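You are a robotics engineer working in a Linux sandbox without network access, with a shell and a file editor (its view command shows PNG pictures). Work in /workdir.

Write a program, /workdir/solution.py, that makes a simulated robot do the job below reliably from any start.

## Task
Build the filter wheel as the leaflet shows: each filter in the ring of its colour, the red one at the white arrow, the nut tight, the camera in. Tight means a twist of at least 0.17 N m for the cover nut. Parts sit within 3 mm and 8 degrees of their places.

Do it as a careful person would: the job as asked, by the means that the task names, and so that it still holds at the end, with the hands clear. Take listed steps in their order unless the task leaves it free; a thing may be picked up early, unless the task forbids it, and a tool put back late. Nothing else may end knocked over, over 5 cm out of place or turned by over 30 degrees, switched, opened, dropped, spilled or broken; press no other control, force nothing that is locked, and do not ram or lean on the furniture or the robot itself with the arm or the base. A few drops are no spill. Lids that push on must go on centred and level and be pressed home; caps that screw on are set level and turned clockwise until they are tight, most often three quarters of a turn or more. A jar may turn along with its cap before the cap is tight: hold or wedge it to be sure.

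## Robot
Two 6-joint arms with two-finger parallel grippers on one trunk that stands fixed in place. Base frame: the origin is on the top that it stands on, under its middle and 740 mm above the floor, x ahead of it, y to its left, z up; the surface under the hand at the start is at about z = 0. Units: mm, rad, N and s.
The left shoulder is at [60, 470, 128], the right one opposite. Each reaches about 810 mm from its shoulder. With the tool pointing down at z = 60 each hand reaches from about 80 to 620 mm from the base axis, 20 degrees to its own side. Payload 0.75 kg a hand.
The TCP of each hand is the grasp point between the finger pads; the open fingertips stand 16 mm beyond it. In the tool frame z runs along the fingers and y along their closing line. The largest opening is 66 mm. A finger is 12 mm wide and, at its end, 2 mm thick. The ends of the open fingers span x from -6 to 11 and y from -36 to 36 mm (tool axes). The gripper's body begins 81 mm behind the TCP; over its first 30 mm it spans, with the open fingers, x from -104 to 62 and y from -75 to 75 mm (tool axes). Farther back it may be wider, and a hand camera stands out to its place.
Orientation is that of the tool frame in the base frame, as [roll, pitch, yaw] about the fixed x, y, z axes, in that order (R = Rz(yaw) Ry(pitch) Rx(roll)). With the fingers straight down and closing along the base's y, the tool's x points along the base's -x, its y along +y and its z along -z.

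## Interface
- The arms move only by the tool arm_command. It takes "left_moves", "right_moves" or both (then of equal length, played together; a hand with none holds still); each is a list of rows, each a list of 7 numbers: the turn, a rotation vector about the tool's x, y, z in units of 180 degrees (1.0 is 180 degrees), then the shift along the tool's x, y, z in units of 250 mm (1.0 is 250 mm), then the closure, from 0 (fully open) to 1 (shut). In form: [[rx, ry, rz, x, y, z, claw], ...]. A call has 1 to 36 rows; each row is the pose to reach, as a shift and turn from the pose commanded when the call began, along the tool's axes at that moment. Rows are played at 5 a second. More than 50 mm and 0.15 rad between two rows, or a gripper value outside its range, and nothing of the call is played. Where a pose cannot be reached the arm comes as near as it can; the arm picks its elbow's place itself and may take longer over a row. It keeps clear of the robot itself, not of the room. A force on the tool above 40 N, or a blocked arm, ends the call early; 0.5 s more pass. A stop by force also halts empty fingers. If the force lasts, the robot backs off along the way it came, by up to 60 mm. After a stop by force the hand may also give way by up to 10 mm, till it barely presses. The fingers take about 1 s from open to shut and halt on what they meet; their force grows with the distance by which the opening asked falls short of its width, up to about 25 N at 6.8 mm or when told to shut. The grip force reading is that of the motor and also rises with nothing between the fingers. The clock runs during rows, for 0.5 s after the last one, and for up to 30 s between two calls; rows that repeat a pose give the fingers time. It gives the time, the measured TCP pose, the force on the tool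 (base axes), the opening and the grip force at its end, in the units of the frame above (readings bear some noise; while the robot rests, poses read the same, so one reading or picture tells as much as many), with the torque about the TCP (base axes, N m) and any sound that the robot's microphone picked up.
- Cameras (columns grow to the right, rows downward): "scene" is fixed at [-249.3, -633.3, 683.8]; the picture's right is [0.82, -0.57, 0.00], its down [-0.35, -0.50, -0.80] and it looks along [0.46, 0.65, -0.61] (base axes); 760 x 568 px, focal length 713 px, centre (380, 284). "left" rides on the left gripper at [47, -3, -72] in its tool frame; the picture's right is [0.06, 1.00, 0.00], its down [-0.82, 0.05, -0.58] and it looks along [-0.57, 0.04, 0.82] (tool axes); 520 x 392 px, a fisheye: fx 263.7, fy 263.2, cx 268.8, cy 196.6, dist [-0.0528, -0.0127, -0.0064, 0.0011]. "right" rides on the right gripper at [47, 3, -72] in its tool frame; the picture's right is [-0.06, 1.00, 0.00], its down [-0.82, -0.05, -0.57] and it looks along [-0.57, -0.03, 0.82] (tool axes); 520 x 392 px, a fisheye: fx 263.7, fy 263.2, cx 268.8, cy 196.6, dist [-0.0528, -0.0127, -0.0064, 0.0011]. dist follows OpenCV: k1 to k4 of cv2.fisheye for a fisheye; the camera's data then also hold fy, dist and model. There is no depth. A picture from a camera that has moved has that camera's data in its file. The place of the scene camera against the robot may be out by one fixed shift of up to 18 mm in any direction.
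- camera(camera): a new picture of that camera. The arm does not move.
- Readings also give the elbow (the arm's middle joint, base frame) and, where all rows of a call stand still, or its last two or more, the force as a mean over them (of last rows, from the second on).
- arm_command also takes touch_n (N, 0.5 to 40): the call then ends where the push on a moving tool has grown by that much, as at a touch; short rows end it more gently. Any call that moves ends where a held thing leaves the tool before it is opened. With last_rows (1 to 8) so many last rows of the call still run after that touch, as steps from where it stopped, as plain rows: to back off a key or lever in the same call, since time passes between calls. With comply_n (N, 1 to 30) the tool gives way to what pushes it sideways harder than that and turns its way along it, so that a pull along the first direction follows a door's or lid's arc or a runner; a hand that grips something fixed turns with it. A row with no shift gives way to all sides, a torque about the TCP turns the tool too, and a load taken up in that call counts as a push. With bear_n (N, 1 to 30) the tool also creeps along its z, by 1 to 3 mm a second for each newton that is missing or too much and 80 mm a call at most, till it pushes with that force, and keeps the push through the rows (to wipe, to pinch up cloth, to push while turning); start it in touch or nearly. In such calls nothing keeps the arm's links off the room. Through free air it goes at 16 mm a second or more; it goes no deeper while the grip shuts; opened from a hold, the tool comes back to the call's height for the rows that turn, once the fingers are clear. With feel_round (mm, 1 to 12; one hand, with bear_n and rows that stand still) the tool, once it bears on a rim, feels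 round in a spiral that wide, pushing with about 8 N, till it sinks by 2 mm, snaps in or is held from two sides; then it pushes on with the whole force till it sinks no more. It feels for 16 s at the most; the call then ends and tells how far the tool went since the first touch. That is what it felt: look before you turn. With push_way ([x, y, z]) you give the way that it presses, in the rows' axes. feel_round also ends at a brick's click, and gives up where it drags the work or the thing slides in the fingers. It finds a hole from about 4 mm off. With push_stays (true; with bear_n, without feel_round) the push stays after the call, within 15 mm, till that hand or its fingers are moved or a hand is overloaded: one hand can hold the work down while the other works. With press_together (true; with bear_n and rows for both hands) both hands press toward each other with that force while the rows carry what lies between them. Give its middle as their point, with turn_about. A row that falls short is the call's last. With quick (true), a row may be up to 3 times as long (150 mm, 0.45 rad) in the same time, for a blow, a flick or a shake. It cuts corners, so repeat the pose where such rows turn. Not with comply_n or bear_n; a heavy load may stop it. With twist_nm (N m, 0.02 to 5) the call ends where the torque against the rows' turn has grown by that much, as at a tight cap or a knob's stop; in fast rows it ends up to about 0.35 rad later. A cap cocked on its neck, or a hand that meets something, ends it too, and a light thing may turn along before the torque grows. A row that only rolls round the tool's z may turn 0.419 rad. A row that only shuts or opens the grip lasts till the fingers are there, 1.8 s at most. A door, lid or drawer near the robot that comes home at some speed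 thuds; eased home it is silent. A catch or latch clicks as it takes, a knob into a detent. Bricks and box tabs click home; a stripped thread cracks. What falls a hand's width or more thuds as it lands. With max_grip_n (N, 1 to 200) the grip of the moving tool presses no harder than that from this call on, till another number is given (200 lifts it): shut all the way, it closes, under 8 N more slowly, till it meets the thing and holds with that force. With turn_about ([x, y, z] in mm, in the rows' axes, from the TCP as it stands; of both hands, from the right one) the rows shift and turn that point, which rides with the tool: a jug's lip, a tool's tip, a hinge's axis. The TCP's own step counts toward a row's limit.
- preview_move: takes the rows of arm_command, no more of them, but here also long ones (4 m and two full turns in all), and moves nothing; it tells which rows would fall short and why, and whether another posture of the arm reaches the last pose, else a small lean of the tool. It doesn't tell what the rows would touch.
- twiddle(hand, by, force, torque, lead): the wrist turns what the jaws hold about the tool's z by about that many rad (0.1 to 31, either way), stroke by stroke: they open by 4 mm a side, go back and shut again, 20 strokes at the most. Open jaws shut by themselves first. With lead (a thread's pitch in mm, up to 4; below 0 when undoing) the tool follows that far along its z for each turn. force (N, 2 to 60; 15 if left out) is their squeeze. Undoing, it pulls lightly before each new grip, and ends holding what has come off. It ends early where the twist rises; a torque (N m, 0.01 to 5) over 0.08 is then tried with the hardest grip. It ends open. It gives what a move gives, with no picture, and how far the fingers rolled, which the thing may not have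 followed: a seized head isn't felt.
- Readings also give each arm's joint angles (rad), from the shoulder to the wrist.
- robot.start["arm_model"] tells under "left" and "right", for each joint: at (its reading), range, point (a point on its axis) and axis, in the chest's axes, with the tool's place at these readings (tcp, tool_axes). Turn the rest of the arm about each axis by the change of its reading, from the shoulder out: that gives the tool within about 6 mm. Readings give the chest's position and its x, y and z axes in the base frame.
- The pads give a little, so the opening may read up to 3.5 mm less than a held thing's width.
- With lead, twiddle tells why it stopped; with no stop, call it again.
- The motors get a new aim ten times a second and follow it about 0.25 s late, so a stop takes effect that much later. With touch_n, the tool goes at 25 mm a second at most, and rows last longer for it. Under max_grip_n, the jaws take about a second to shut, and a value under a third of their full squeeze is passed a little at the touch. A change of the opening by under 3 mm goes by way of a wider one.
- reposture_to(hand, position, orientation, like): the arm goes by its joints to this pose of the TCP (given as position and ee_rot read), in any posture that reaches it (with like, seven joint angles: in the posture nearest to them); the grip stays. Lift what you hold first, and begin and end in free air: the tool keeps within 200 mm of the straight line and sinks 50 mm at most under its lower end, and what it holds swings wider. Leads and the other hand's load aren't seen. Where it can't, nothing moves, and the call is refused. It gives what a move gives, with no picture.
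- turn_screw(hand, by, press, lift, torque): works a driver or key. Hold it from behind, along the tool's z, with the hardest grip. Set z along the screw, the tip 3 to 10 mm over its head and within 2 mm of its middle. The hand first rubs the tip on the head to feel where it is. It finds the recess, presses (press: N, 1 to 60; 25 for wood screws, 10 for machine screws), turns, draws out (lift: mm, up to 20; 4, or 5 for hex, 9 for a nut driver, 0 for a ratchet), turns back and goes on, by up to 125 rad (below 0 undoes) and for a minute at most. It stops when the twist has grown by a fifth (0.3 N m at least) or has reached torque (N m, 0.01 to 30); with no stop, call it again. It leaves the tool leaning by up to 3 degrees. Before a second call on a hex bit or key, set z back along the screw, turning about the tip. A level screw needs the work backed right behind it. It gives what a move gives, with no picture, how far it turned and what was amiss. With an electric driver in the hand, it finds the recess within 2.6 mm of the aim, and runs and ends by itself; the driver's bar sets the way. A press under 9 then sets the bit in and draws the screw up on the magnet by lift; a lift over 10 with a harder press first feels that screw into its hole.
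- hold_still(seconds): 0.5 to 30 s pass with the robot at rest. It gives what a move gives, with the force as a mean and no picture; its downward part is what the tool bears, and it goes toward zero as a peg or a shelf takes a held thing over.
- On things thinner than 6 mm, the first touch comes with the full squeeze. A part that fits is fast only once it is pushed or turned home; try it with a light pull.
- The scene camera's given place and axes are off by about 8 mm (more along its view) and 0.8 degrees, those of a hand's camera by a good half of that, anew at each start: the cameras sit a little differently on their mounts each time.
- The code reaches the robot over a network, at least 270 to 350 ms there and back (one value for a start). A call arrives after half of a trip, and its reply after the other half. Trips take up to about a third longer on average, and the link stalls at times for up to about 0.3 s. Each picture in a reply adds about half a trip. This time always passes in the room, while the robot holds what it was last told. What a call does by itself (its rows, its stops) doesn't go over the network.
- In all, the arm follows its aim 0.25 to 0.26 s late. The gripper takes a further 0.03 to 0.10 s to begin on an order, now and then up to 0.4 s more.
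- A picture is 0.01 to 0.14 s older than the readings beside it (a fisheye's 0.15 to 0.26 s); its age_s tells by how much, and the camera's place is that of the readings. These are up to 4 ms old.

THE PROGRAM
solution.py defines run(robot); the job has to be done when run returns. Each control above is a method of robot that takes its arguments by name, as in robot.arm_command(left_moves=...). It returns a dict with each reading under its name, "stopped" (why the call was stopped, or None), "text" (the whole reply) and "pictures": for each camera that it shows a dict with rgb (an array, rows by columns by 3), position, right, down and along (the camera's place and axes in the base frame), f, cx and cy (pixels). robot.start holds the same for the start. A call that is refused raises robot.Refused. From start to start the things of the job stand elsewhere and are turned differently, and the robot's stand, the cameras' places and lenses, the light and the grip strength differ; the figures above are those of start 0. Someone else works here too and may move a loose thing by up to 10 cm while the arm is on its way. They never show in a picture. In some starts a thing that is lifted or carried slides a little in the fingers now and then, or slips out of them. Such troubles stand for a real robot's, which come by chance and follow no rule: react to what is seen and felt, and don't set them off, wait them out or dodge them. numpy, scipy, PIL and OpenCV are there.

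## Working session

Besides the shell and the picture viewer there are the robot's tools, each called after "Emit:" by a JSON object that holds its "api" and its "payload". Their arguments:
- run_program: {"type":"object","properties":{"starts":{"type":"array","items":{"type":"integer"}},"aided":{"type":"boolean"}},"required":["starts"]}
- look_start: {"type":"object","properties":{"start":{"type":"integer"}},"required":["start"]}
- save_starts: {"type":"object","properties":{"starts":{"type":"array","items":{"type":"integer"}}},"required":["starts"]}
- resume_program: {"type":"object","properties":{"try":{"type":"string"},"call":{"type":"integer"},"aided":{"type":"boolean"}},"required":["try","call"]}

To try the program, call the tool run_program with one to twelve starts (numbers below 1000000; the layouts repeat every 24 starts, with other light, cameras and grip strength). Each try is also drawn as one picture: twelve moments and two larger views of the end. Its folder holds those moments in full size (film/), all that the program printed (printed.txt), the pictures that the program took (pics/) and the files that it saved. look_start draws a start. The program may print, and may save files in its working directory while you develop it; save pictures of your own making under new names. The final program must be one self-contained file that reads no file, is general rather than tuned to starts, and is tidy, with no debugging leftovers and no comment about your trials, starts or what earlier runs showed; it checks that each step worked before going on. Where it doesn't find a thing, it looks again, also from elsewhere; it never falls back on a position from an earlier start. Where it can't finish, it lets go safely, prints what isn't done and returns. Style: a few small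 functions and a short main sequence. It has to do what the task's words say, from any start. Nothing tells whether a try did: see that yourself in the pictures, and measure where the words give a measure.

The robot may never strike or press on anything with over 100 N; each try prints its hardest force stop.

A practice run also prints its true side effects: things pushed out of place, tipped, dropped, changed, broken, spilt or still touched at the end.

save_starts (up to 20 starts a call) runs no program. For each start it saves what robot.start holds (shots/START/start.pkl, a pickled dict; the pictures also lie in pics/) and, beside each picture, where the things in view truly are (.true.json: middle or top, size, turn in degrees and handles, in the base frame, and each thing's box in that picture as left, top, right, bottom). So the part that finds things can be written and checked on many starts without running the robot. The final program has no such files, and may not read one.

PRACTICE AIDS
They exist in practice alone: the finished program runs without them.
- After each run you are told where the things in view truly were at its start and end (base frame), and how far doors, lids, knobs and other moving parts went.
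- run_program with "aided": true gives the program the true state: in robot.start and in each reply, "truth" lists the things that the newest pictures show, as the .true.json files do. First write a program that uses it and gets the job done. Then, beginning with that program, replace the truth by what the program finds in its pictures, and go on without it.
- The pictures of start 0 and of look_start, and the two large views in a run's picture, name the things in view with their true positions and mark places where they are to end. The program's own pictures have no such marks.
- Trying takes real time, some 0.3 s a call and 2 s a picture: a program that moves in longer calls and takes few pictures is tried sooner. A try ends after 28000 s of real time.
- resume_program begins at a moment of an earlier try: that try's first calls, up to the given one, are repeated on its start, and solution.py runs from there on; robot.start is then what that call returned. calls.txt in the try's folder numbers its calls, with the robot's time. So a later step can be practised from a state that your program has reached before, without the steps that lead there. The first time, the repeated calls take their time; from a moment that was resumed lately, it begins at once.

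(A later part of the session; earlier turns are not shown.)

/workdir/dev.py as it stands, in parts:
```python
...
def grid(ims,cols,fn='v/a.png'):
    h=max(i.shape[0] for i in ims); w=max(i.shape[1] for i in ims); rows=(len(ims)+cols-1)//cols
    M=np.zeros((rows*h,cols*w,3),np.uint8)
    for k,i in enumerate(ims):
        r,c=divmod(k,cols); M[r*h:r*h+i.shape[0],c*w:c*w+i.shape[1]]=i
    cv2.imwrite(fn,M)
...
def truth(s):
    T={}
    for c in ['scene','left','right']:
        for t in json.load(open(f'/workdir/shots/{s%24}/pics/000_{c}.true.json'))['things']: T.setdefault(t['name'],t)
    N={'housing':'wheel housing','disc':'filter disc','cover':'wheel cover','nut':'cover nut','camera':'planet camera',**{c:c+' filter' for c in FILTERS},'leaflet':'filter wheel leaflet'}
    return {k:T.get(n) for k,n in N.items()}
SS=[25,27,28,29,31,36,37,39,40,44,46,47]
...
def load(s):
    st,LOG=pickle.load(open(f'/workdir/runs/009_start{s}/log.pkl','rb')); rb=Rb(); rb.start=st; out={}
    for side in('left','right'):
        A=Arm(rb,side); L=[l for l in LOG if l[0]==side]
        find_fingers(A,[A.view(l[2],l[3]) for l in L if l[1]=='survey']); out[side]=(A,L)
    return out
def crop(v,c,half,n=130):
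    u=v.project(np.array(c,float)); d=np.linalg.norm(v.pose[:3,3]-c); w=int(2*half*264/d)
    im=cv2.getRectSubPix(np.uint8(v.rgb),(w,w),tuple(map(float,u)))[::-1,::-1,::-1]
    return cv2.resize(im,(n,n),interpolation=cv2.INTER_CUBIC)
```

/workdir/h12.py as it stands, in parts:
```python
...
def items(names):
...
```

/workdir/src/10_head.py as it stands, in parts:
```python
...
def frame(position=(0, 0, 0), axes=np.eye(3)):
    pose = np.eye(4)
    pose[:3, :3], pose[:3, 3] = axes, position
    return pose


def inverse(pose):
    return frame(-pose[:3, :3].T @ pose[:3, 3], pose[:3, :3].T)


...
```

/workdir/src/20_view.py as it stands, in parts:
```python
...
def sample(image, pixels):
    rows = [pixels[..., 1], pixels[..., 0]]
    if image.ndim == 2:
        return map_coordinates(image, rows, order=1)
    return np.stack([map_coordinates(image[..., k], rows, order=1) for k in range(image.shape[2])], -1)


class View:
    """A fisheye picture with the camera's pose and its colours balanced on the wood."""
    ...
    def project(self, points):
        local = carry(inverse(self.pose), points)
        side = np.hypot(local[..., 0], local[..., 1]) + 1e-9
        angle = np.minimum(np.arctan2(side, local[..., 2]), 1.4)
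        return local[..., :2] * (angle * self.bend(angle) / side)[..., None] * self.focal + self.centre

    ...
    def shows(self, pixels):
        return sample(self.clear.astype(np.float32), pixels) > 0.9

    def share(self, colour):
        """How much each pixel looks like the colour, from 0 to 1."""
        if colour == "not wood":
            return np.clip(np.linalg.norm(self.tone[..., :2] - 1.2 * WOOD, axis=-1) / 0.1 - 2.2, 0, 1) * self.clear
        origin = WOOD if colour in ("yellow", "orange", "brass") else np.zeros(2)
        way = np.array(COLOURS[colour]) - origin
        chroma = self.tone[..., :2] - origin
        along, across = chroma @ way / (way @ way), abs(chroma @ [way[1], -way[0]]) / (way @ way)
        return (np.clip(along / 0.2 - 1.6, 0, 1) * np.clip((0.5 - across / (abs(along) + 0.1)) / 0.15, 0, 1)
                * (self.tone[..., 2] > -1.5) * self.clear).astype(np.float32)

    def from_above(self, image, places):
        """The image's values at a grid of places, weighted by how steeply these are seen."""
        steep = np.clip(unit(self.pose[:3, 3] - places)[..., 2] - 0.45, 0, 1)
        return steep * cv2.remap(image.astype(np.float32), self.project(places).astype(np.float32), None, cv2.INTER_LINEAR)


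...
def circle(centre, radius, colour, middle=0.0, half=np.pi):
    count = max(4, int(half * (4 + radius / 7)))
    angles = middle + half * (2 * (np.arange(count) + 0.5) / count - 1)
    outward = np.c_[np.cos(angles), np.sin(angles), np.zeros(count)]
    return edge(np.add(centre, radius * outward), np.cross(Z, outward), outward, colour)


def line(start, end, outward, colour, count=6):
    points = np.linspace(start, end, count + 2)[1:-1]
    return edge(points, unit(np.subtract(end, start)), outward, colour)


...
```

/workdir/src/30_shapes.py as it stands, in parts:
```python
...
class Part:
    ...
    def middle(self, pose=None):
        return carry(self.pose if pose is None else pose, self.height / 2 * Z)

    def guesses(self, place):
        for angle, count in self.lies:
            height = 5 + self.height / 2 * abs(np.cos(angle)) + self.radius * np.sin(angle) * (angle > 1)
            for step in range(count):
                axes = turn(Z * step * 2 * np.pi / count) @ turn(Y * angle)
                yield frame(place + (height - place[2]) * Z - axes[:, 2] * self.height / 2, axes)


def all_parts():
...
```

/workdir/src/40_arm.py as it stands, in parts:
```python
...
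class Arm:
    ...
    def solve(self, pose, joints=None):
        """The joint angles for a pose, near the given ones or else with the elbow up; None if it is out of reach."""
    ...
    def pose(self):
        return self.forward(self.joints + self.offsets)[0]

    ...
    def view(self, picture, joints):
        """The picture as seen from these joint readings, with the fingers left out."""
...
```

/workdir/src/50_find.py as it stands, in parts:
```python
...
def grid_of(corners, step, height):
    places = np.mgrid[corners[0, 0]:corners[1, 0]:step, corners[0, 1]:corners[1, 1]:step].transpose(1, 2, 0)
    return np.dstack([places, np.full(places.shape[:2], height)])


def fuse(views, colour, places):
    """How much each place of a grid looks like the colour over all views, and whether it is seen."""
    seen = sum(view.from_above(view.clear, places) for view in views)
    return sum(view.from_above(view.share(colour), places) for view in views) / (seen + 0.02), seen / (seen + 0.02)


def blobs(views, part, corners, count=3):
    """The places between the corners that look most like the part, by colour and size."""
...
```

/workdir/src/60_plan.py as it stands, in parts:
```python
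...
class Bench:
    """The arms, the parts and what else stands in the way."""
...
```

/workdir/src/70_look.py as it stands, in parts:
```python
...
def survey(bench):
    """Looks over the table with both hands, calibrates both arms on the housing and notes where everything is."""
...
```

```bash
cd /workdir && cat > solution.py <<'E'
import numpy as np
from scipy.spatial.transform import Rotation
np.set_printoptions(suppress=True,precision=2,linewidth=200)
F=open('log.txt','w',buffering=1)
def run(robot):
    def show(tag,r,look=True):
        R=Rotation.from_euler('xyz',r['right_ee_rot']).as_matrix()
        s=''
        if look:
            T={t['name']:t for t in robot.camera(camera='right')['truth']}
            s=[(T[n]['centre'],T[n]['yaw']) for n in ('cover nut','wheel cover') if n in T]
        print(tag,r['clock'],r['right_position'],'j6',r['right_joint angles'][6],'F',r['right_force'],'tw %.2f'%(np.array(r['right_ft_torque'])@R[:,2]),'op',r['right_opening'],s,r['stopped'],'|',' '.join(l for l in r['text'].split('\n') if not l.startswith(('left','right_','chest','clock','right joints','pictures')))[:200],file=F)
    def roll(a,step,claw=1.0,rest=1,**k):
        A=list(np.linspace(0,a,int(abs(a)/step)+2)[1:]); A+=[a]*rest
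        return robot.arm_command(right_moves=[[0,0,x/np.pi,0,0,0,claw] for x in A],**k)
    show('start',robot.start)
    show('bear',roll(0,1,rest=5,bear_n=8))
    show('still',roll(0,1,rest=3))
    for i in range(4):
        r=roll(0.6,0.06,bear_n=8,twist_nm=0.15); show('roll',r)
        if r['stopped']: break
    for i in range(8):
        show('more',roll(0.02,0.01,rest=3,bear_n=8))
    show('still',roll(0,1,rest=3))
    show('open',roll(0,1,claw=0.44,rest=3))
E
```

```text
(no output)
```

Emit:
{"api": "resume_program", "payload": {"try": "016_start13", "call": 497, "aided": true}}

```text
start 13: the program ran to its end; ended at 972 s after 31 calls; force stops 0; side effects: none; picture: runs/019_start13/film.png
truly, at the start (base frame, mm): filter disc middle [285.0, 227.0, 20.0], turned -40.0 degrees; red filter middle [198.0, 427.0, 12.0], turned -140.0 degrees; yellow filter middle [11.0, 288.0, 6.0], turned 178.0 degrees; green filter middle [320.0, 340.0, 15.0], turned -90.0 degrees; blue filter middle [253.0, 338.0, 15.0], turned -90.0 degrees; purple filter middle [308.0, 408.0, 15.0], turned 56.0 degrees; wheel cover middle [221.0, -131.0, 25.0], turned -7.0 degrees; planet camera middle [321.0, -276.0, 39.0], turned 5.0 degrees; cover nut middle [233.0, -247.0, 17.0], turned 0.0 degrees; filter wheel leaflet middle [503.0, 51.0, 133.0], turned -94.0 degrees; wheel housing middle [264.0, 60.0, 39.0], turned -90.0 degrees; filter wheel board middle [265.0, 60.0, 5.0], turned -90.0 degrees; yellow plug middle [377.0, -366.0, 7.0], turned -90.0 degrees; yellow lead middle [263.0, -398.0, 3.0]; yellow plug middle [377.0, -430.0, 7.0], turned -90.0 degrees
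truly, at the end (base frame, mm): filter disc middle [265.0, 54.0, 28.0], turned -93.0 degrees; red filter middle [222.0, 55.0, 25.0], turned -105.0 degrees; green filter middle [297.0, 27.0, 25.0], turned -148.0 degrees; blue filter middle [299.0, 76.0, 25.0], turned -66.0 degrees; purple filter middle [254.0, 94.0, 25.0], turned 31.0 degrees; wheel cover middle [273.0, 54.0, 41.0], turned -93.0 degrees; planet camera middle [321.0, -275.0, 39.0], turned 5.0 degrees; cover nut middle [264.0, 54.0, 63.0], turned 37.0 degrees; wheel housing middle [263.0, 54.0, 39.0], turned -93.0 degrees; filter wheel board middle [265.0, 61.0, 5.0], turned -90.0 degrees; filter wheel leaflet middle [503.0, 51.0, 133.0], turned -94.0 degrees; yellow plug middle [377.0, -366.0, 7.0], turned -90.0 degrees
```

```bash
cd /workdir && cat runs/019_start13/log.txt
```

```text
start 929.5 [260.9, 55.3, 84.2] j6 -2.747 F [-0.3, -0.3, 0.1] tw -0.06 op 23.2 [([263.0, 53.0, 64.0], 123.0), ([273.0, 53.0, 41.0], -93.0)] None | taken
bear 932.2 [260.9, 55.4, 84.1] j6 -2.745 F [0.6, 0.9, 9.6] tw -0.01 op 23.2 [([263.0, 53.0, 64.0], 123.0), ([273.0, 53.0, 41.0], -93.0)] None | 
still 934.3 [260.9, 55.4, 84.1] j6 -2.745 F [0.1, 0.6, 9.8] tw -0.04 op 23.2 [([263.0, 53.0, 64.0], 123.0), ([273.0, 53.0, 41.0], -93.0)] None | 
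roll 938.1 [261.3, 54.9, 83.9] j6 -2.149 F [-1.6, -4.9, 7.9] tw -0.05 op 23.2 [([263.0, 53.0, 64.0], 89.0), ([273.0, 53.0, 41.0], -93.0)] None | 
roll 942.2 [261.4, 54.5, 83.6] j6 -1.552 F [-0.8, -3.4, 12.5] tw -0.15 op 23.2 [([264.0, 53.0, 63.0], 55.0), ([273.0, 53.0, 41.0], -93.0)] None | 
roll 946.0 [261.5, 54.2, 83.3] j6 -1.293 F [-1.7, -4.5, -0.6] tw 0.12 op 23.2 [([264.0, 53.0, 63.0], 42.0), ([273.0, 53.0, 41.0], -93.0)] stopped in row 6 (right hand): the torque grew by the amount asked; the commanded pose is now the measured one | stopped in row 6 (right hand): the torque grew by the amount asked; the commanded pose is now the measured one
more 948.6 [261.5, 54.3, 83.2] j6 -1.295 F [-0.2, -2.2, 7.7] tw -0.14 op 23.2 [([264.0, 53.0, 63.0], 42.0), ([273.0, 53.0, 41.0], -93.0)] None | 
more 951.2 [261.5, 54.3, 83.1] j6 -1.278 F [1.1, 2.0, 9.8] tw -0.21 op 23.2 [([264.0, 53.0, 63.0], 41.0), ([273.0, 53.0, 41.0], -93.0)] None | 
more 953.7 [261.4, 54.4, 83.1] j6 -1.255 F [-0.5, -4.9, 9.6] tw -0.25 op 23.2 [([264.0, 53.0, 63.0], 40.0), ([273.0, 53.0, 41.0], -93.0)] None | 
more 956.2 [261.1, 54.5, 82.9] j6 -1.232 F [-1.5, -4.9, 11.4] tw -0.24 op 23.5 [([264.0, 53.0, 63.0], 39.0), ([273.0, 54.0, 41.0], -93.0)] None | 
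more 958.8 [261.1, 54.5, 82.9] j6 -1.218 F [-1.0, -2.1, 8.2] tw -0.26 op 23.2 [([264.0, 54.0, 63.0], 39.0), ([273.0, 54.0, 41.0], -93.0)] None | 
more 961.3 [261.1, 54.6, 82.8] j6 -1.197 F [-0.3, -1.4, 8.5] tw -0.24 op 23.5 [([264.0, 54.0, 63.0], 38.0), ([273.0, 54.0, 41.0], -93.0)] None | 
more 963.9 [261.2, 54.6, 82.7] j6 -1.175 F [1.1, -0.5, 11.6] tw -0.25 op 23.5 [([264.0, 54.0, 63.0], 38.0), ([273.0, 54.0, 41.0], -93.0)] None | 
more 966.6 [261.2, 54.6, 82.6] j6 -1.154 F [-2.8, -11.4, 9.3] tw -0.23 op 23.5 [([264.0, 54.0, 63.0], 37.0), ([273.0, 54.0, 41.0], -93.0)] None | 
still 968.8 [261.3, 54.7, 82.6] j6 -1.148 F [-3.7, -11.4, 9.7] tw -0.11 op 23.5 [([264.0, 54.0, 63.0], 37.0), ([273.0, 54.0, 41.0], -93.0)] None | 
open 971.1 [261.3, 56.2, 74.1] j6 -1.147 F [0.2, 1.0, 0.9] tw -0.01 op 37.5 [([264.0, 54.0, 63.0], 37.0), ([273.0, 54.0, 41.0], -93.0)] None | 
```

```bash
cd /workdir && python3 - <<'E'
s=open('solution.py').read()
i=s.index("    show('start'")
open('nuthead.py','w').write(s[:i].replace("'op',r['right_opening']","'op',r['right_opening'],'g',r['right_grip_force']"))
E
cat nuthead.py > solution.py; cat >> solution.py <<'E'
    show('bear',roll(0,1,rest=3,bear_n=6))
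    show('roll',roll(0.9,0.06,bear_n=6))
    for i in range(12):
        show('more',roll(0.1,0.05,rest=2,bear_n=6))
    show('still',roll(0,1,rest=3))
    show('still',roll(0,1,rest=3))
    show('open',roll(0,1,claw=0.44,rest=3))
E
```

```text
(no output)
```

Emit:
{"api": "resume_program", "payload": {"try": "016_start13", "call": 497, "aided": true}}

```text
start 13: the program ran to its end; ended at 972 s after 34 calls; force stops 0; side effects: none; picture: runs/020_start13/film.png
truly, at the start (base frame, mm): filter disc middle [285.0, 227.0, 20.0], turned -40.0 degrees; red filter middle [198.0, 427.0, 12.0], turned -140.0 degrees; yellow filter middle [11.0, 288.0, 6.0], turned 178.0 degrees; green filter middle [320.0, 340.0, 15.0], turned -90.0 degrees; blue filter middle [253.0, 338.0, 15.0], turned -90.0 degrees; purple filter middle [308.0, 408.0, 15.0], turned 56.0 degrees; wheel cover middle [221.0, -131.0, 25.0], turned -7.0 degrees; planet camera middle [321.0, -276.0, 39.0], turned 5.0 degrees; cover nut middle [233.0, -247.0, 17.0], turned 0.0 degrees; filter wheel leaflet middle [503.0, 51.0, 133.0], turned -94.0 degrees; wheel housing middle [264.0, 60.0, 39.0], turned -90.0 degrees; filter wheel board middle [265.0, 60.0, 5.0], turned -90.0 degrees; yellow plug middle [377.0, -366.0, 7.0], turned -90.0 degrees; yellow lead middle [263.0, -398.0, 3.0]; yellow plug middle [377.0, -430.0, 7.0], turned -90.0 degrees
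truly, at the end (base frame, mm): wheel cover middle [274.0, 56.0, 41.0], turned -94.0 degrees; planet camera middle [321.0, -275.0, 39.0], turned 5.0 degrees; cover nut middle [264.0, 56.0, 63.0], turned 32.0 degrees; wheel housing middle [263.0, 56.0, 39.0], turned -94.0 degrees; filter wheel board middle [266.0, 61.0, 5.0], turned -90.0 degrees; filter wheel leaflet middle [503.0, 51.0, 133.0], turned -94.0 degrees; yellow plug middle [377.0, -366.0, 7.0], turned -90.0 degrees
```

```bash
cd /workdir && cat runs/020_start13/log.txt
```

```text
bear 931.3 [260.9, 55.2, 84.0] j6 -2.747 F [0.2, 1.3, 9.9] tw -0.05 op 23.2 g 33.0 [([263.0, 53.0, 64.0], 123.0), ([273.0, 53.0, 41.0], -93.0)] None | 
roll 936.1 [261.2, 54.7, 83.8] j6 -1.848 F [-1.4, -3.3, 7.3] tw -0.12 op 23.2 g 32.8 [([263.0, 53.0, 64.0], 72.0), ([273.0, 53.0, 41.0], -93.0)] None | 
more 938.5 [261.2, 54.7, 83.8] j6 -1.747 F [-2.7, -5.2, 6.1] tw -0.05 op 23.2 g 33.4 [([263.0, 53.0, 64.0], 66.0), ([273.0, 53.0, 41.0], -93.0)] None | 
more 940.9 [261.3, 54.6, 83.7] j6 -1.655 F [-1.4, -4.8, 7.1] tw -0.10 op 23.2 g 33.1 [([263.0, 53.0, 64.0], 61.0), ([273.0, 53.0, 41.0], -93.0)] None | 
more 943.5 [261.3, 54.6, 83.7] j6 -1.55 F [-0.7, -2.9, 7.1] tw -0.11 op 23.2 g 33.3 [([264.0, 53.0, 63.0], 55.0), ([273.0, 53.0, 41.0], -93.0)] None | 
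more 945.8 [261.3, 54.6, 83.7] j6 -1.456 F [-0.8, -2.6, 10.0] tw -0.17 op 23.2 g 33.0 [([264.0, 53.0, 63.0], 49.0), ([273.0, 53.0, 41.0], -93.0)] None | 
more 948.2 [261.3, 54.6, 83.6] j6 -1.354 F [-0.8, -2.9, 8.8] tw -0.22 op 23.2 g 33.1 [([264.0, 53.0, 63.0], 44.0), ([273.0, 53.0, 41.0], -93.0)] None | 
more 950.7 [261.3, 54.6, 83.5] j6 -1.257 F [-0.4, -2.6, 9.4] tw -0.29 op 23.2 g 33.1 [([264.0, 53.0, 63.0], 40.0), ([273.0, 53.0, 41.0], -93.0)] None | 
more 953.0 [261.6, 54.1, 83.3] j6 -1.159 F [-1.3, -3.2, 8.1] tw -0.32 op 23.5 g 32.9 [([264.0, 53.0, 63.0], 38.0), ([273.0, 53.0, 41.0], -93.0)] None | 
more 955.4 [262.4, 53.3, 83.2] j6 -1.058 F [-1.3, -4.3, 8.2] tw -0.17 op 23.5 g 33.0 [([264.0, 54.0, 63.0], 38.0), ([273.0, 54.0, 41.0], -93.0)] None | 
more 957.8 [262.4, 52.6, 83.1] j6 -0.962 F [-2.3, -7.6, 8.6] tw -0.34 op 23.2 g 33.1 [([264.0, 54.0, 63.0], 36.0), ([273.0, 54.0, 41.0], -93.0)] None | 
more 960.2 [262.5, 51.8, 83.0] j6 -0.857 F [-1.7, -5.0, 9.1] tw -0.25 op 22.7 g 33.1 [([264.0, 54.0, 63.0], 35.0), ([273.0, 54.0, 41.0], -93.0)] None | 
more 962.5 [262.7, 51.5, 83.0] j6 -0.756 F [-3.4, -8.0, 7.6] tw -0.30 op 22.7 g 33.3 [([264.0, 55.0, 63.0], 34.0), ([273.0, 55.0, 41.0], -94.0)] None | 
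more 964.9 [262.5, 51.6, 83.0] j6 -0.663 F [-1.9, -8.7, 5.9] tw -0.39 op 22.4 g 32.8 [([264.0, 56.0, 63.0], 32.0), ([274.0, 56.0, 41.0], -94.0)] None | 
still 967.0 [262.5, 51.7, 83.0] j6 -0.656 F [-2.2, -9.1, 6.2] tw -0.17 op 22.4 g 33.1 [([264.0, 56.0, 63.0], 32.0), ([274.0, 56.0, 41.0], -94.0)] None | 
still 969.1 [262.5, 51.8, 83.0] j6 -0.656 F [-2.5, -8.5, 7.1] tw -0.20 op 22.4 g 33.3 [([264.0, 56.0, 63.0], 32.0), ([274.0, 56.0, 41.0], -94.0)] None | 
open 971.5 [263.5, 53.1, 77.4] j6 -0.648 F [-2.8, -6.6, -0.7] tw -0.02 op 37.3 g 0.1 [([264.0, 56.0, 63.0], 32.0), ([274.0, 56.0, 41.0], -94.0)] None | 
```

```bash
cd /workdir && cat h11.py; python3 - <<'E'
import pickle,numpy as np,cv2
ims=[]
for s,y0 in ((2,-40),(10,10),(13,60)):
    p=pickle.load(open(f'/workdir/shots/{s}/start.pkl','rb'))['pictures']['scene']
    im=np.ascontiguousarray(p['rgb'][...,::-1])
    def pr(q):
        d=np.array(q)-p['position']; return (int(p['cx']+p['f']*(d@p['right'])/(d@p['along'])),int(p['cy']+p['f']*(d@p['down'])/(d@p['along'])))
    cv2.line(im,pr([-100,y0+620,0]),pr([750,y0+620,0]),(255,0,255),1)
    cv2.line(im,pr([750,y0+620,0]),pr([750,y0+620,500]),(255,0,255),1)
    ims.append(im[60:360,60:560])
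cv2.imwrite('v/a.png',np.hstack(ims))
E
```

```text
from dev import *
from multiprocessing import Pool
def job(s):
    D=load(s); P=all_parts(); out=''; res={}; C=pickle.load(open('cal3.pkl','rb'))[s]; T=truth(s); ims=[]
    for side,(A,L) in D.items():
        A.offsets,A.mount,H=C[side]
        hc=[t for l in L for t in l[5] if t['name']=='wheel housing'][0]['centre']; W=frame([264.6,hc[1],9])@inverse(frame(H[:3,3]*[1,1,0]+9*Z,H[:3,:3]))
        V=[A.view(l[2],l[3]) for l in L if l[1]=='survey']
        for n in (('disc',)+FILTERS if side=='left' else ('cover','nut','camera')):
            if len(sys.argv)>1 and n not in sys.argv[1:]: continue
            p=P[n]; fs=spot(V,p,np.array([[-40,-20 if side=='left' else -520],[530,580 if side=='left' else 20]]))
            out+=f'{s} {n:7}'+' '.join('%.2f%s'%(f.score,'*' if np.linalg.norm((carry(W,p.middle(f.pose))-T[n]['centre'])[:2])<22 else ' ') for f in fs).ljust(20)
            LL=[l for l in L if l[1]==NAMES[n]]
            if len(LL)<2: out+='\n'; continue
            t=[t for t in LL[1][5] if t['name']==NAMES[n]][0]; c=np.array(t['centre']); VV=[A.view(l[2],l[3]) for l in LL]
            fs=spot(VV,p,around(c,40))
            if not fs: out+=' NONE\n'; continue
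            f=fs[0]; c0=carry(W@f.pose,Z*{'disc':10.5,'cover':15.5}.get(n,p.height/2))
            out+=' | %.2f %s tilt %.0f/%d\n'%(f.score,(c0-c).round(1),np.degrees(tilt(f.pose)),t['tilt']); res[n]=f.pose
            if f.score<0.62 or abs(np.degrees(tilt(f.pose))-t['tilt'])>6: ims+=[draw(v,[(p.shape,f.pose)],sc=2,box=55,txt='%d %.2f'%(s,f.score)) for v in VV]
    return out,res,ims
if __name__=='__main__':
    R=Pool(2).map(job,SS); L=''.join(r[0] for r in R).split('\n'); print('\n'.join(sorted(L,key=lambda l:l[3:9]))); pickle.dump({s:r[1] for s,r in zip(SS,R)},open('poses.pkl','wb'))
    ims=[i for r in R for i in r[2]]; print(len(ims)); ims and grid(ims[:42],6)
```

View /workdir/v/a.png

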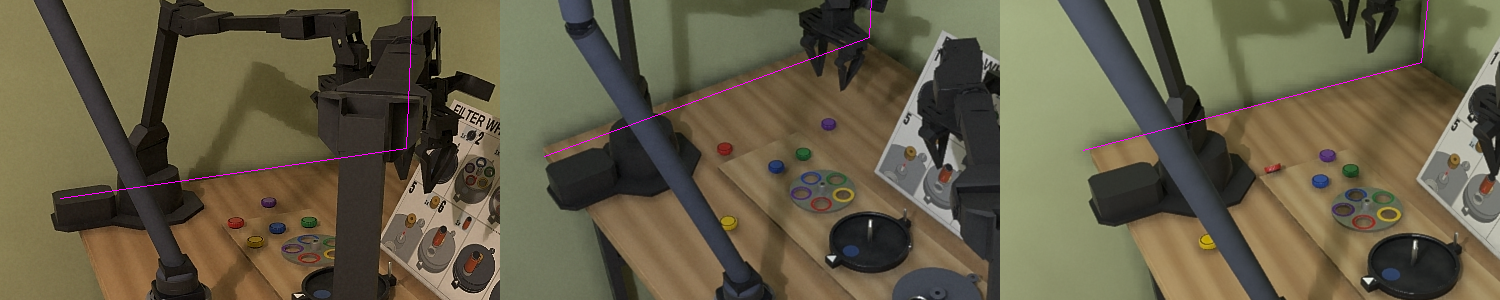

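```bash
cd /workdir && export OMP_NUM_THREADS=1 && ls runs/016_start2/pics | head -50 | tr '\n' ' '; cat runs/016_start2/pics/$(ls runs/016_start2/pics | grep json | sed -n 12p) | head -c 900; cat > n1.py <<'E'
from dev import *
ims=[]
C=pickle.load(open('cal3.pkl','rb')); out={}
for s in SS:
    D=load(s); T=truth(s); V=[]
    for side,(A,L) in D.items():
        A.offsets,A.mount,H=C[s][side]
        hc=[t for l in L for t in l[5] if t['name']=='wheel housing'][0]['centre']; W=frame([264.6,hc[1],9])@inverse(frame(H[:3,3]*[1,1,0]+9*Z,H[:3,:3]))
        for l in L:
            if l[1]=='survey':
                v=A.view(l[2],l[3]); v.pose=W@v.pose; V.append(v)
    out[s]=([(v.picture,v.pose,v.clear) for v in V],T)
    c=np.array(T['nut']['centre'])
    best=sorted(V,key=lambda v:np.linalg.norm(v.pose[:3,3]-c)/(v.shows(v.project(c[None]))[0]+0.01))[:4]
    for v in best: ims.append(crop(v,c,32,110))
pickle.dump(out,open('wide.pkl','wb'))
grid(ims,12)
E
python3 n1.py
```

```text
000_left.json 000_left.png 000_right.json 000_right.png 000_scene.json 000_scene.png 004_left.json 004_left.png 006_left.json 006_left.png 009_left.json 009_left.png 011_left.json 011_left.png 014_left.json 014_left.png 018_left.json 018_left.png 021_left.json 021_left.png 023_left.json 023_left.png 026_left.json 026_left.png 030_left.json 030_left.png 033_left.json 033_left.png 035_left.json 035_left.png 038_left.json 038_left.png 041_left.json 041_left.png 043_left.json 043_left.png 046_left.json 046_left.png 052_right.json 052_right.png 054_right.json 054_right.png 057_right.json 057_right.png 059_right.json 059_right.png 062_right.json 062_right.png 066_right.json 066_right.png {"position": [370.1, 428.1, 309.5], "right": [-0.9998, -0.0107, 0.0151], "down": [-0.0047, 0.9364, 0.351], "along": [-0.0179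, 0.3508, -0.9362], "f": 263.7, "cx": 268.8, "cy": 196.6, "fy": 263.2, "dist": [-0.0528, -0.0127, -0.0064, 0.0011], "model": "fisheye", "age_s": 0.252}
```

View /workdir/v/a.png

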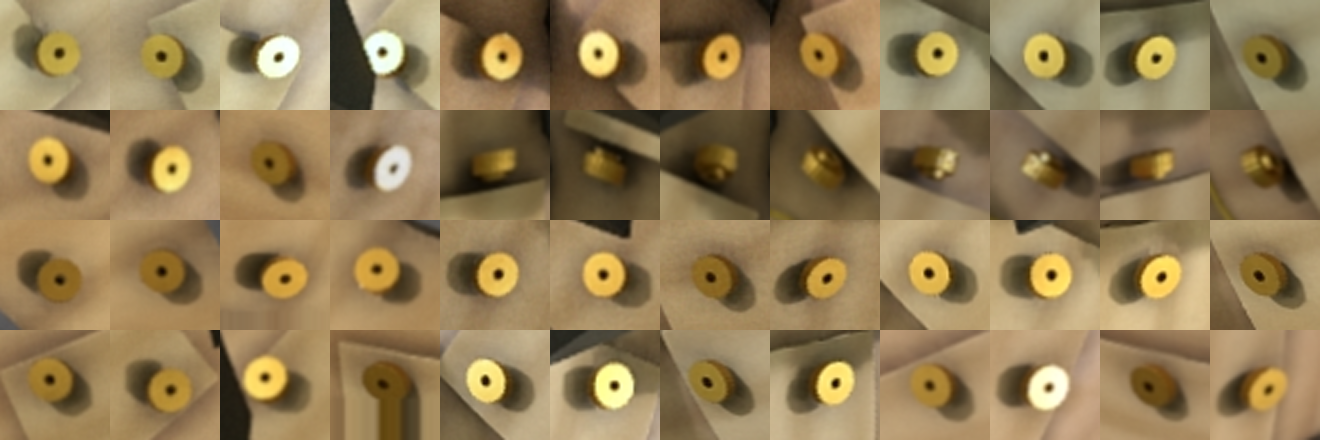

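```bash
cd /workdir && export OMP_NUM_THREADS=1 && ls -d runs/01[0-6]* | tr '\n' ' '; cat > replay.py <<'E'
from dev import *
import os, dev
from PIL import Image
def pics(d):
    for f in sorted(glob.glob(f'{d}/pics/*.png'),key=lambda f:int(os.path.basename(f).split('_')[0])):
        p=json.load(open(f[:-4]+'.json')) ; p['rgb']=np.array(Image.open(f).convert('RGB')); n,side=os.path.basename(f)[:-4].split('_')
        yield int(n),side,p
class Fake:
    def __init__(self,d):
        s=int(d.split('start')[1]); self.P=list(pics(d)); self.start=pickle.load(open(f'shots/{s%24}/start.pkl','rb'))
        self.q={k:[p for n,side,p in self.P if side==k and n>0] for k in('left','right')}
        if os.path.exists(f'{d}/start.pkl'): self.start=pickle.load(open(f'{d}/start.pkl','rb'))
    def camera(self,camera): return {'pictures':{camera:self.q[camera].pop(0)}}
def fake_move(self,pose,*a,**k): self.joints=self.solve(pose)
def job(d):
    dev.LOG=lambda *a:None; dev.ERR=lambda *a:''; Arm.move=fake_move; keep={}
    Bench.map_clutter=lambda self,views: keep.update(v=views); sp=dev.spot
    dev.spot=lambda v,p,c,*a: sp(v,p,c,*a) if p.name=='housing' else []
    b=Bench(Fake(d)); survey(b); s=int(d.split('start')[1]); T=truth(s); dev.spot=sp
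    y0=T['housing']['centre'][1] if T['housing'] else 60
    W=frame([264.6,y0,9])@inverse(b.housing.pose)
    return [(v.picture,W@v.pose,v.clear) for v in keep['v']],T
if __name__=='__main__':
    from multiprocessing import Pool
    out=pickle.load(open('wide.pkl','rb')); ds=sys.argv[1:]
    for d,r in zip(ds,Pool(2).map(job,ds)): out[int(d.split('start')[1])]=r
    pickle.dump(out,open('wide.pkl','wb')); print(sorted(out))
E
python3 replay.py runs/016_start2 runs/016_start8 runs/016_start10 runs/016_start13
cat > n2.py <<'E'
from dev import *
W=pickle.load(open('wide.pkl','rb'))
for s,(L,T) in sorted(W.items()):
    V=[View(p,pose) for p,pose,cl in L]
    for v,l in zip(V,L): v.clear=l[2]
    o='%2d'%s
    for n,r,k in (('nut',8,4),('yellow',15,2),('camera',17,1)):
        c=np.array(T[n]['centre'],float); o+=' |'
        best=sorted(V,key=lambda v:np.linalg.norm(v.pose[:3,3]-c)/(v.shows(v.project(c[None]))[0]+0.01))[:k]
        for v in best:
            u=v.project(circle(c+Z*(6 if n=='nut' else 0),r,DARKER)[:,:3]); t=sample(v.tone,u); t=t[np.argsort(-t[:,1])[:max(3,len(t)//2)]]
            o+=' (%.2f %.2f %5.2f)'%tuple(np.median(t,0))
    print(o)
E
python3 n2.py
```

```text
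runs/010_start10 runs/010_start2 runs/010_start8 runs/011_start10 runs/011_start13 runs/011_start2 runs/011_start22 runs/012_start20 runs/013_start20 runs/013_start21 runs/014_start20 runs/014_start21 runs/015_start20 runs/015_start21 runs/016_start10 runs/016_start13 runs/016_start2 runs/016_start8 [2, 8, 10, 13, 25, 27, 28, 29, 31, 36, 37, 39, 40, 44, 46, 47]
 2 | (0.00 0.38  0.56) (0.01 0.40  0.40) (0.24 0.98  0.06) (0.16 0.76  0.53) | (0.16 0.91 -0.60) (0.18 1.02 -0.68) | (0.65 0.88 -0.06)
 8 | (0.23 0.89  0.23) (0.23 0.84  0.27) (-0.01 0.09  0.48) (0.27 1.09 -0.24) | (0.17 1.17 -0.18) (0.18 1.12 -0.05) | (0.71 1.27  0.27)
10 | (0.09 0.52  0.24) (0.23 0.90  0.11) (0.24 0.95  0.04) (0.30 1.07 -0.22) | (0.16 1.23  0.06) (0.17 1.32  0.06) | (0.35 0.55 -0.49)
13 | (0.25 0.95 -0.12) (0.25 1.02 -0.13) (0.20 0.84  0.37) (0.22 0.85  0.25) | (0.15 1.13  0.17) (0.22 1.08 -0.26) | (0.45 0.57 -0.37)
25 | (0.23 0.91  0.07) (0.23 0.95 -0.01) (0.07 0.16  0.39) (0.05 0.15  0.38) | (0.17 1.06 -0.38) (0.18 1.05 -0.28) | (0.59 0.87  0.23)
27 | (0.20 0.79  0.39) (0.06 0.57  0.45) (0.20 0.82  0.43) (0.23 0.96  0.06) | (0.17 1.00 -0.26) (0.17 0.93 -0.27) | (0.62 0.83 -0.38)
28 | (0.22 0.82  0.41) (0.22 0.82  0.36) (0.21 0.82  0.47) (0.25 1.00 -0.12) | (0.16 0.81 -0.57) (0.16 0.80 -0.54) | (0.67 1.11 -0.22)
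29 | (0.21 0.83  0.35) (0.17 0.68  0.40) (0.25 1.04 -0.18) (0.01 0.03  0.44) | (0.20 1.07 -0.27) (0.18 1.11  0.06) | (0.65 0.91 -0.26)
31 | (0.27 1.04 -0.30) (0.28 1.07 -0.30) (0.36 1.35 -0.55) (0.35 1.25 -0.58) | (0.18 1.01 -0.42) (0.18 0.98 -0.47) | (0.68 1.04  0.16)
36 | (0.29 1.09 -0.32) (0.29 1.00 -0.23) (0.31 0.97 -0.17) (0.36 1.30 -0.51) | (0.16 0.89 -0.40) (0.17 1.07 -0.52) | (0.57 0.72 -0.21)
37 | (0.26 0.97 -0.16) (0.26 1.01 -0.10) (0.22 0.89  0.32) (0.22 0.88  0.29) | (0.15 1.06  0.09) (0.22 1.10 -0.28) | (0.36 0.54 -0.41)
39 | (0.19 0.82  0.52) (0.20 0.83  0.46) (0.26 1.06 -0.10) (0.21 0.86  0.40) | (0.19 1.08 -0.46) (0.19 1.15 -0.60) | (0.70 1.13  0.13)
40 | (0.23 0.86  0.27) (0.19 0.82  0.45) (0.18 0.85  0.44) (0.27 1.05 -0.19) | (0.18 0.90 -0.63) (0.16 0.79 -0.50) | (0.66 0.87 -0.09)
44 | (0.24 0.93  0.03) (0.23 0.89  0.16) (0.19 0.81  0.16) (0.29 1.20 -0.41) | (0.17 1.22 -0.04) (0.19 1.18 -0.20) | (0.60 0.80 -0.38)
46 | (0.17 0.69  0.31) (0.06 0.58  0.32) (0.24 0.99 -0.15) (0.17 0.76  0.34) | (0.19 0.98 -0.52) (0.19 0.90 -0.47) | (0.57 0.65 -0.41)
47 | (0.24 0.94  0.03) (-0.01 0.25  0.44) (0.30 1.16 -0.33) (0.21 0.85  0.37) | (0.18 1.26 -0.34) (0.20 1.21 -0.45) | (0.60 0.70  0.00)
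```

```bash
cd /workdir && export OMP_NUM_THREADS=1 && cat > n3.py <<'E'
from dev import *
import dev
from multiprocessing import Pool
W=pickle.load(open('wide.pkl','rb')); names=sys.argv[2:] or ['nut']; N=int(sys.argv[1])
def views(s):
    L,T=W[s]; V=[View(p,pose) for p,pose,cl in L]
    for v,l in zip(V,L): v.clear=l[2]
    return V,T
def job(s):
    V,T=views(s); P=all_parts(); out=''
    for n in names:
        part=P[n]; o='%-7s %2d '%(n,s); t0=time.time()
        for place in blobs(V,part,TABLE,N):
            best=sorted(V,key=lambda view: np.linalg.norm(view.pose[:3, 3] - place) / (view.shows(view.project(place[None]))[0] + 0.1))[:2]
            f=max((Fit(best, part.shape, guess, part.spread, 3 + part.radius / 10) for guess in part.guesses(place)),key=lambda fit: fit.score)
            ok=np.linalg.norm((part.middle(f.pose)-T[n]['centre'])[:2])<22
            o+=' %.2f%s'%(f.score,'*'+' '*9 if ok else '(%3d,%4d)'%tuple(place[:2]))
        out+=o+' %.0fs\n'%(time.time()-t0)
    return out
if __name__=='__main__': print('\n'.join(sorted(''.join(Pool(2).map(job,sorted(W))).split('\n'))))
E
python3 n3.py 8 nut
```

```text
nut      2  0.44(374,-527) 0.51(374,-465) 0.47(193, 197) 0.57*          0.42(512,-521) 0.32(508,-573) 0.59(516,-479) 0.37(316,  78) 4s
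nut      8  0.52(372,-429) 0.45(372,-367) 0.47(195, 297) 0.78*          0.33(537,  99) 0.45(512,-359) 0.32(418,-238) 0.29(501,-486) 4s
nut     10  0.47(370,-415) 0.41( 97, 213) 0.38(368,-479) 0.71*          0.38(510,-461) 0.33(495,-421) 0.33(512,-438) 0.28(320, 130) 4s
nut     13  0.71*          0.45( 14, 286) 0.48(370,-429) 0.46(370,-367) 0.41(510,-365) 0.32(495, 182) 0.29(558, 103) 0.29(495,-486) 4s
nut     25  0.53(374,-427) 0.55(374,-365) 0.48( 91, 207) 0.66*          0.28(545, 126) 0.51(516,-356) 0.44(472, 199) 0.26(503,-484) 4s
nut     27  0.49(372,-527) 0.42(372,-465) 0.56*          0.41(112,  49) 0.50(508,-517) 0.27(501,-571) 0.36(508,-477) 0.39(349,-525) 4s
nut     28  0.81*          0.42(376,-527) 0.48(376,-465) 0.43(193, 197) 0.47(510,-519) 0.55(506,-477) 0.26(506,-569) 0.36(314,  78) 5s
nut     29  0.41(153, 249) 0.44(370,-427) 0.48(370,-365) 0.60*          0.26(558, 197) 0.43(514,-356) 0.34(485, 259) 0.47(508,-396) 4s
nut     31  0.73*          0.45(374,-527) 0.46(374,-465) 0.43( 91, 163) 0.51(514,-515) 0.53(520,-479) 0.30(510,-571) 0.40(314,  80) 4s
nut     36  0.43(374,-415) 0.46(374,-477) 0.42(195, 245) 0.40*          0.41(516,-459) 0.54(516,-417) 0.45(533,  41) 0.34(351,-413) 4s
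nut     37  0.72*          0.41( 16, 286) 0.44(368,-429) 0.48(368,-367) 0.43(508,-363) 0.31(491, 184) 0.29(558, 103) 0.32(495,-486) 4s
nut     39  0.84*          0.42(376,-527) 0.42(195, 197) 0.48(376,-465) 0.61(512,-519) 0.33(508,-571) 0.57(512,-479) 0.25(316,  78) 4s
nut     40  0.82*          0.44(372,-527) 0.49(372,-465) 0.40(193, 197) 0.50(508,-515) 0.37(526,-527) 0.32(506,-571) 0.27(526,  30) 4s
nut     44  0.49( 58, 270) 0.76*          0.47(368,-429) 0.47(368,-367) 0.40(510,-356) 0.40(506,-396) 0.25(510,-527) 0.30(499,-486) 4s
nut     46  0.49(370,-529) 0.44(370,-465) 0.68*          0.34( 95,  22) 0.52(506,-519) 0.39(524,-529) 0.35(499,-573) 0.41(312,  78) 4s
nut     47  0.39(374,-527) 0.41(374,-463) 0.54*          0.45(106, 170) 0.57(510,-523) 0.35(520,-504) 0.35(314,  80) 0.35(528,-534) 4s
```

```bash
cd /workdir && export OMP_NUM_THREADS=1 && cat > n4.py <<'E'
from dev import *
sys.argv+=['1']
from n3 import views,W
ims=[]
for s in (2,8,36,47,29,10):
    V,T=views(s)
    G=grid_of(np.array([[0,-600],[600,600]]),2,14)
    seen=sum(v.from_above(v.clear,G) for v in V)
    rgb=np.dstack([sum(v.from_above(v.rgb[...,k]*v.clear,G) for v in V)/(seen+.02) for k in (2,1,0)])
    like=fuse(V,'brass',G)[0]
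    ims+=[np.uint8(rgb)[::-1,::-1],np.uint8(np.dstack([like]*3)*255)[::-1,::-1]]
grid(ims[:8],2)
E
python3 - <<'E'
import re
s=open('/workdir/src/20_view.py').read()
old=s[s.index("        return (np.clip(along / 0.2 - 1.6"):s.index("    def from_above")]
new='''        like = np.clip(along / 0.2 - 1.6, 0, 1) * np.clip((0.5 - across / (abs(along) + 0.1)) / 0.15, 0, 1) * (self.tone[..., 2] > -1.5)
        if colour == "brass":  # It is paler than yellow paint, and its glare is white.
            like = np.maximum(like * np.clip(6 - 3 * cv2.dilate(along, np.ones((3, 3))), 0, 1), self.rgb[..., :2].min(-1) > 245)
        return np.float32(like * self.clear)

'''
open('/workdir/src/20_view.py','w').write(s.replace(old,new))
E
python3 n3.py 6 nut; python3 n4.py
```

```text
nut      2  0.60*          0.32(508,-573) 0.50(197, 201) 0.38(356,-465) 0.31(353,-529) 0.37(316,  78) 3s
nut      8  0.80*          0.41(199, 299) 0.33(537,  99) 0.32(418,-238) 0.29(501,-486) 0.39(466, 176) 4s
nut     10  0.71*          0.47( 99, 213) 0.37(366,-481) 0.28(320, 130) 0.44(374,-417) 0.22(189,-454) 4s
nut     13  0.71*          0.44( 16, 286) 0.32(495, 182) 0.29(558, 103) 0.29(495,-486) 0.45(374,-429) 4s
nut     25  0.66*          0.48( 91, 207) 0.28(545, 126) 0.44(472, 199) 0.26(503,-484) 0.46(372,-429) 4s
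nut     27  0.56*          0.41(112,  49) 0.27(501,-571) 0.37(356,-529) 0.32(356,-465) 0.26(322,-463) 4s
nut     28  0.81*          0.48(197, 199) 0.26(506,-569) 0.34(360,-527) 0.52(508,-523) 0.33(360,-465) 4s
nut     29  0.39(153, 251) 0.60*          0.26(558, 197) 0.34(485, 259) 0.29(301,-365) 0.37(349,-365) 4s
nut     31  0.77*          0.42( 91, 166) 0.30(358,-529) 0.30(510,-571) 0.40(314,  80) 0.31(356,-465) 4s
nut     36  0.40*          0.39(193, 245) 0.49(372,-479) 0.45(533,  41) 0.42(381,-415) 0.28(503,-548) 4s
nut     37  0.72*          0.41( 16, 286) 0.31(491, 184) 0.29(558, 103) 0.32(495,-486) 0.29(349,-367) 3s
nut     39  0.84*          0.49(199, 201) 0.33(508,-571) 0.36(356,-527) 0.25(316,  78) 0.32(356,-463) 4s
nut     40  0.82*          0.41(197, 201) 0.32(506,-571) 0.32(356,-529) 0.27(526,  30) 0.31(351,-465) 4s
nut     44  0.76*          0.50( 60, 272) 0.32(499,-542) 0.30(499,-486) 0.29(216,-425) 0.31(347,-367) 4s
nut     46  0.68*          0.34( 95,  22) 0.00(412,-240) 0.40(364,-529) 0.28(501,-573) 0.38(353,-467) 4s
nut     47  0.56*          0.46(108, 172) 0.14(514,   7) 0.34(360,-527) 0.30(506,-571) 0.33(358,-463) 3s
```

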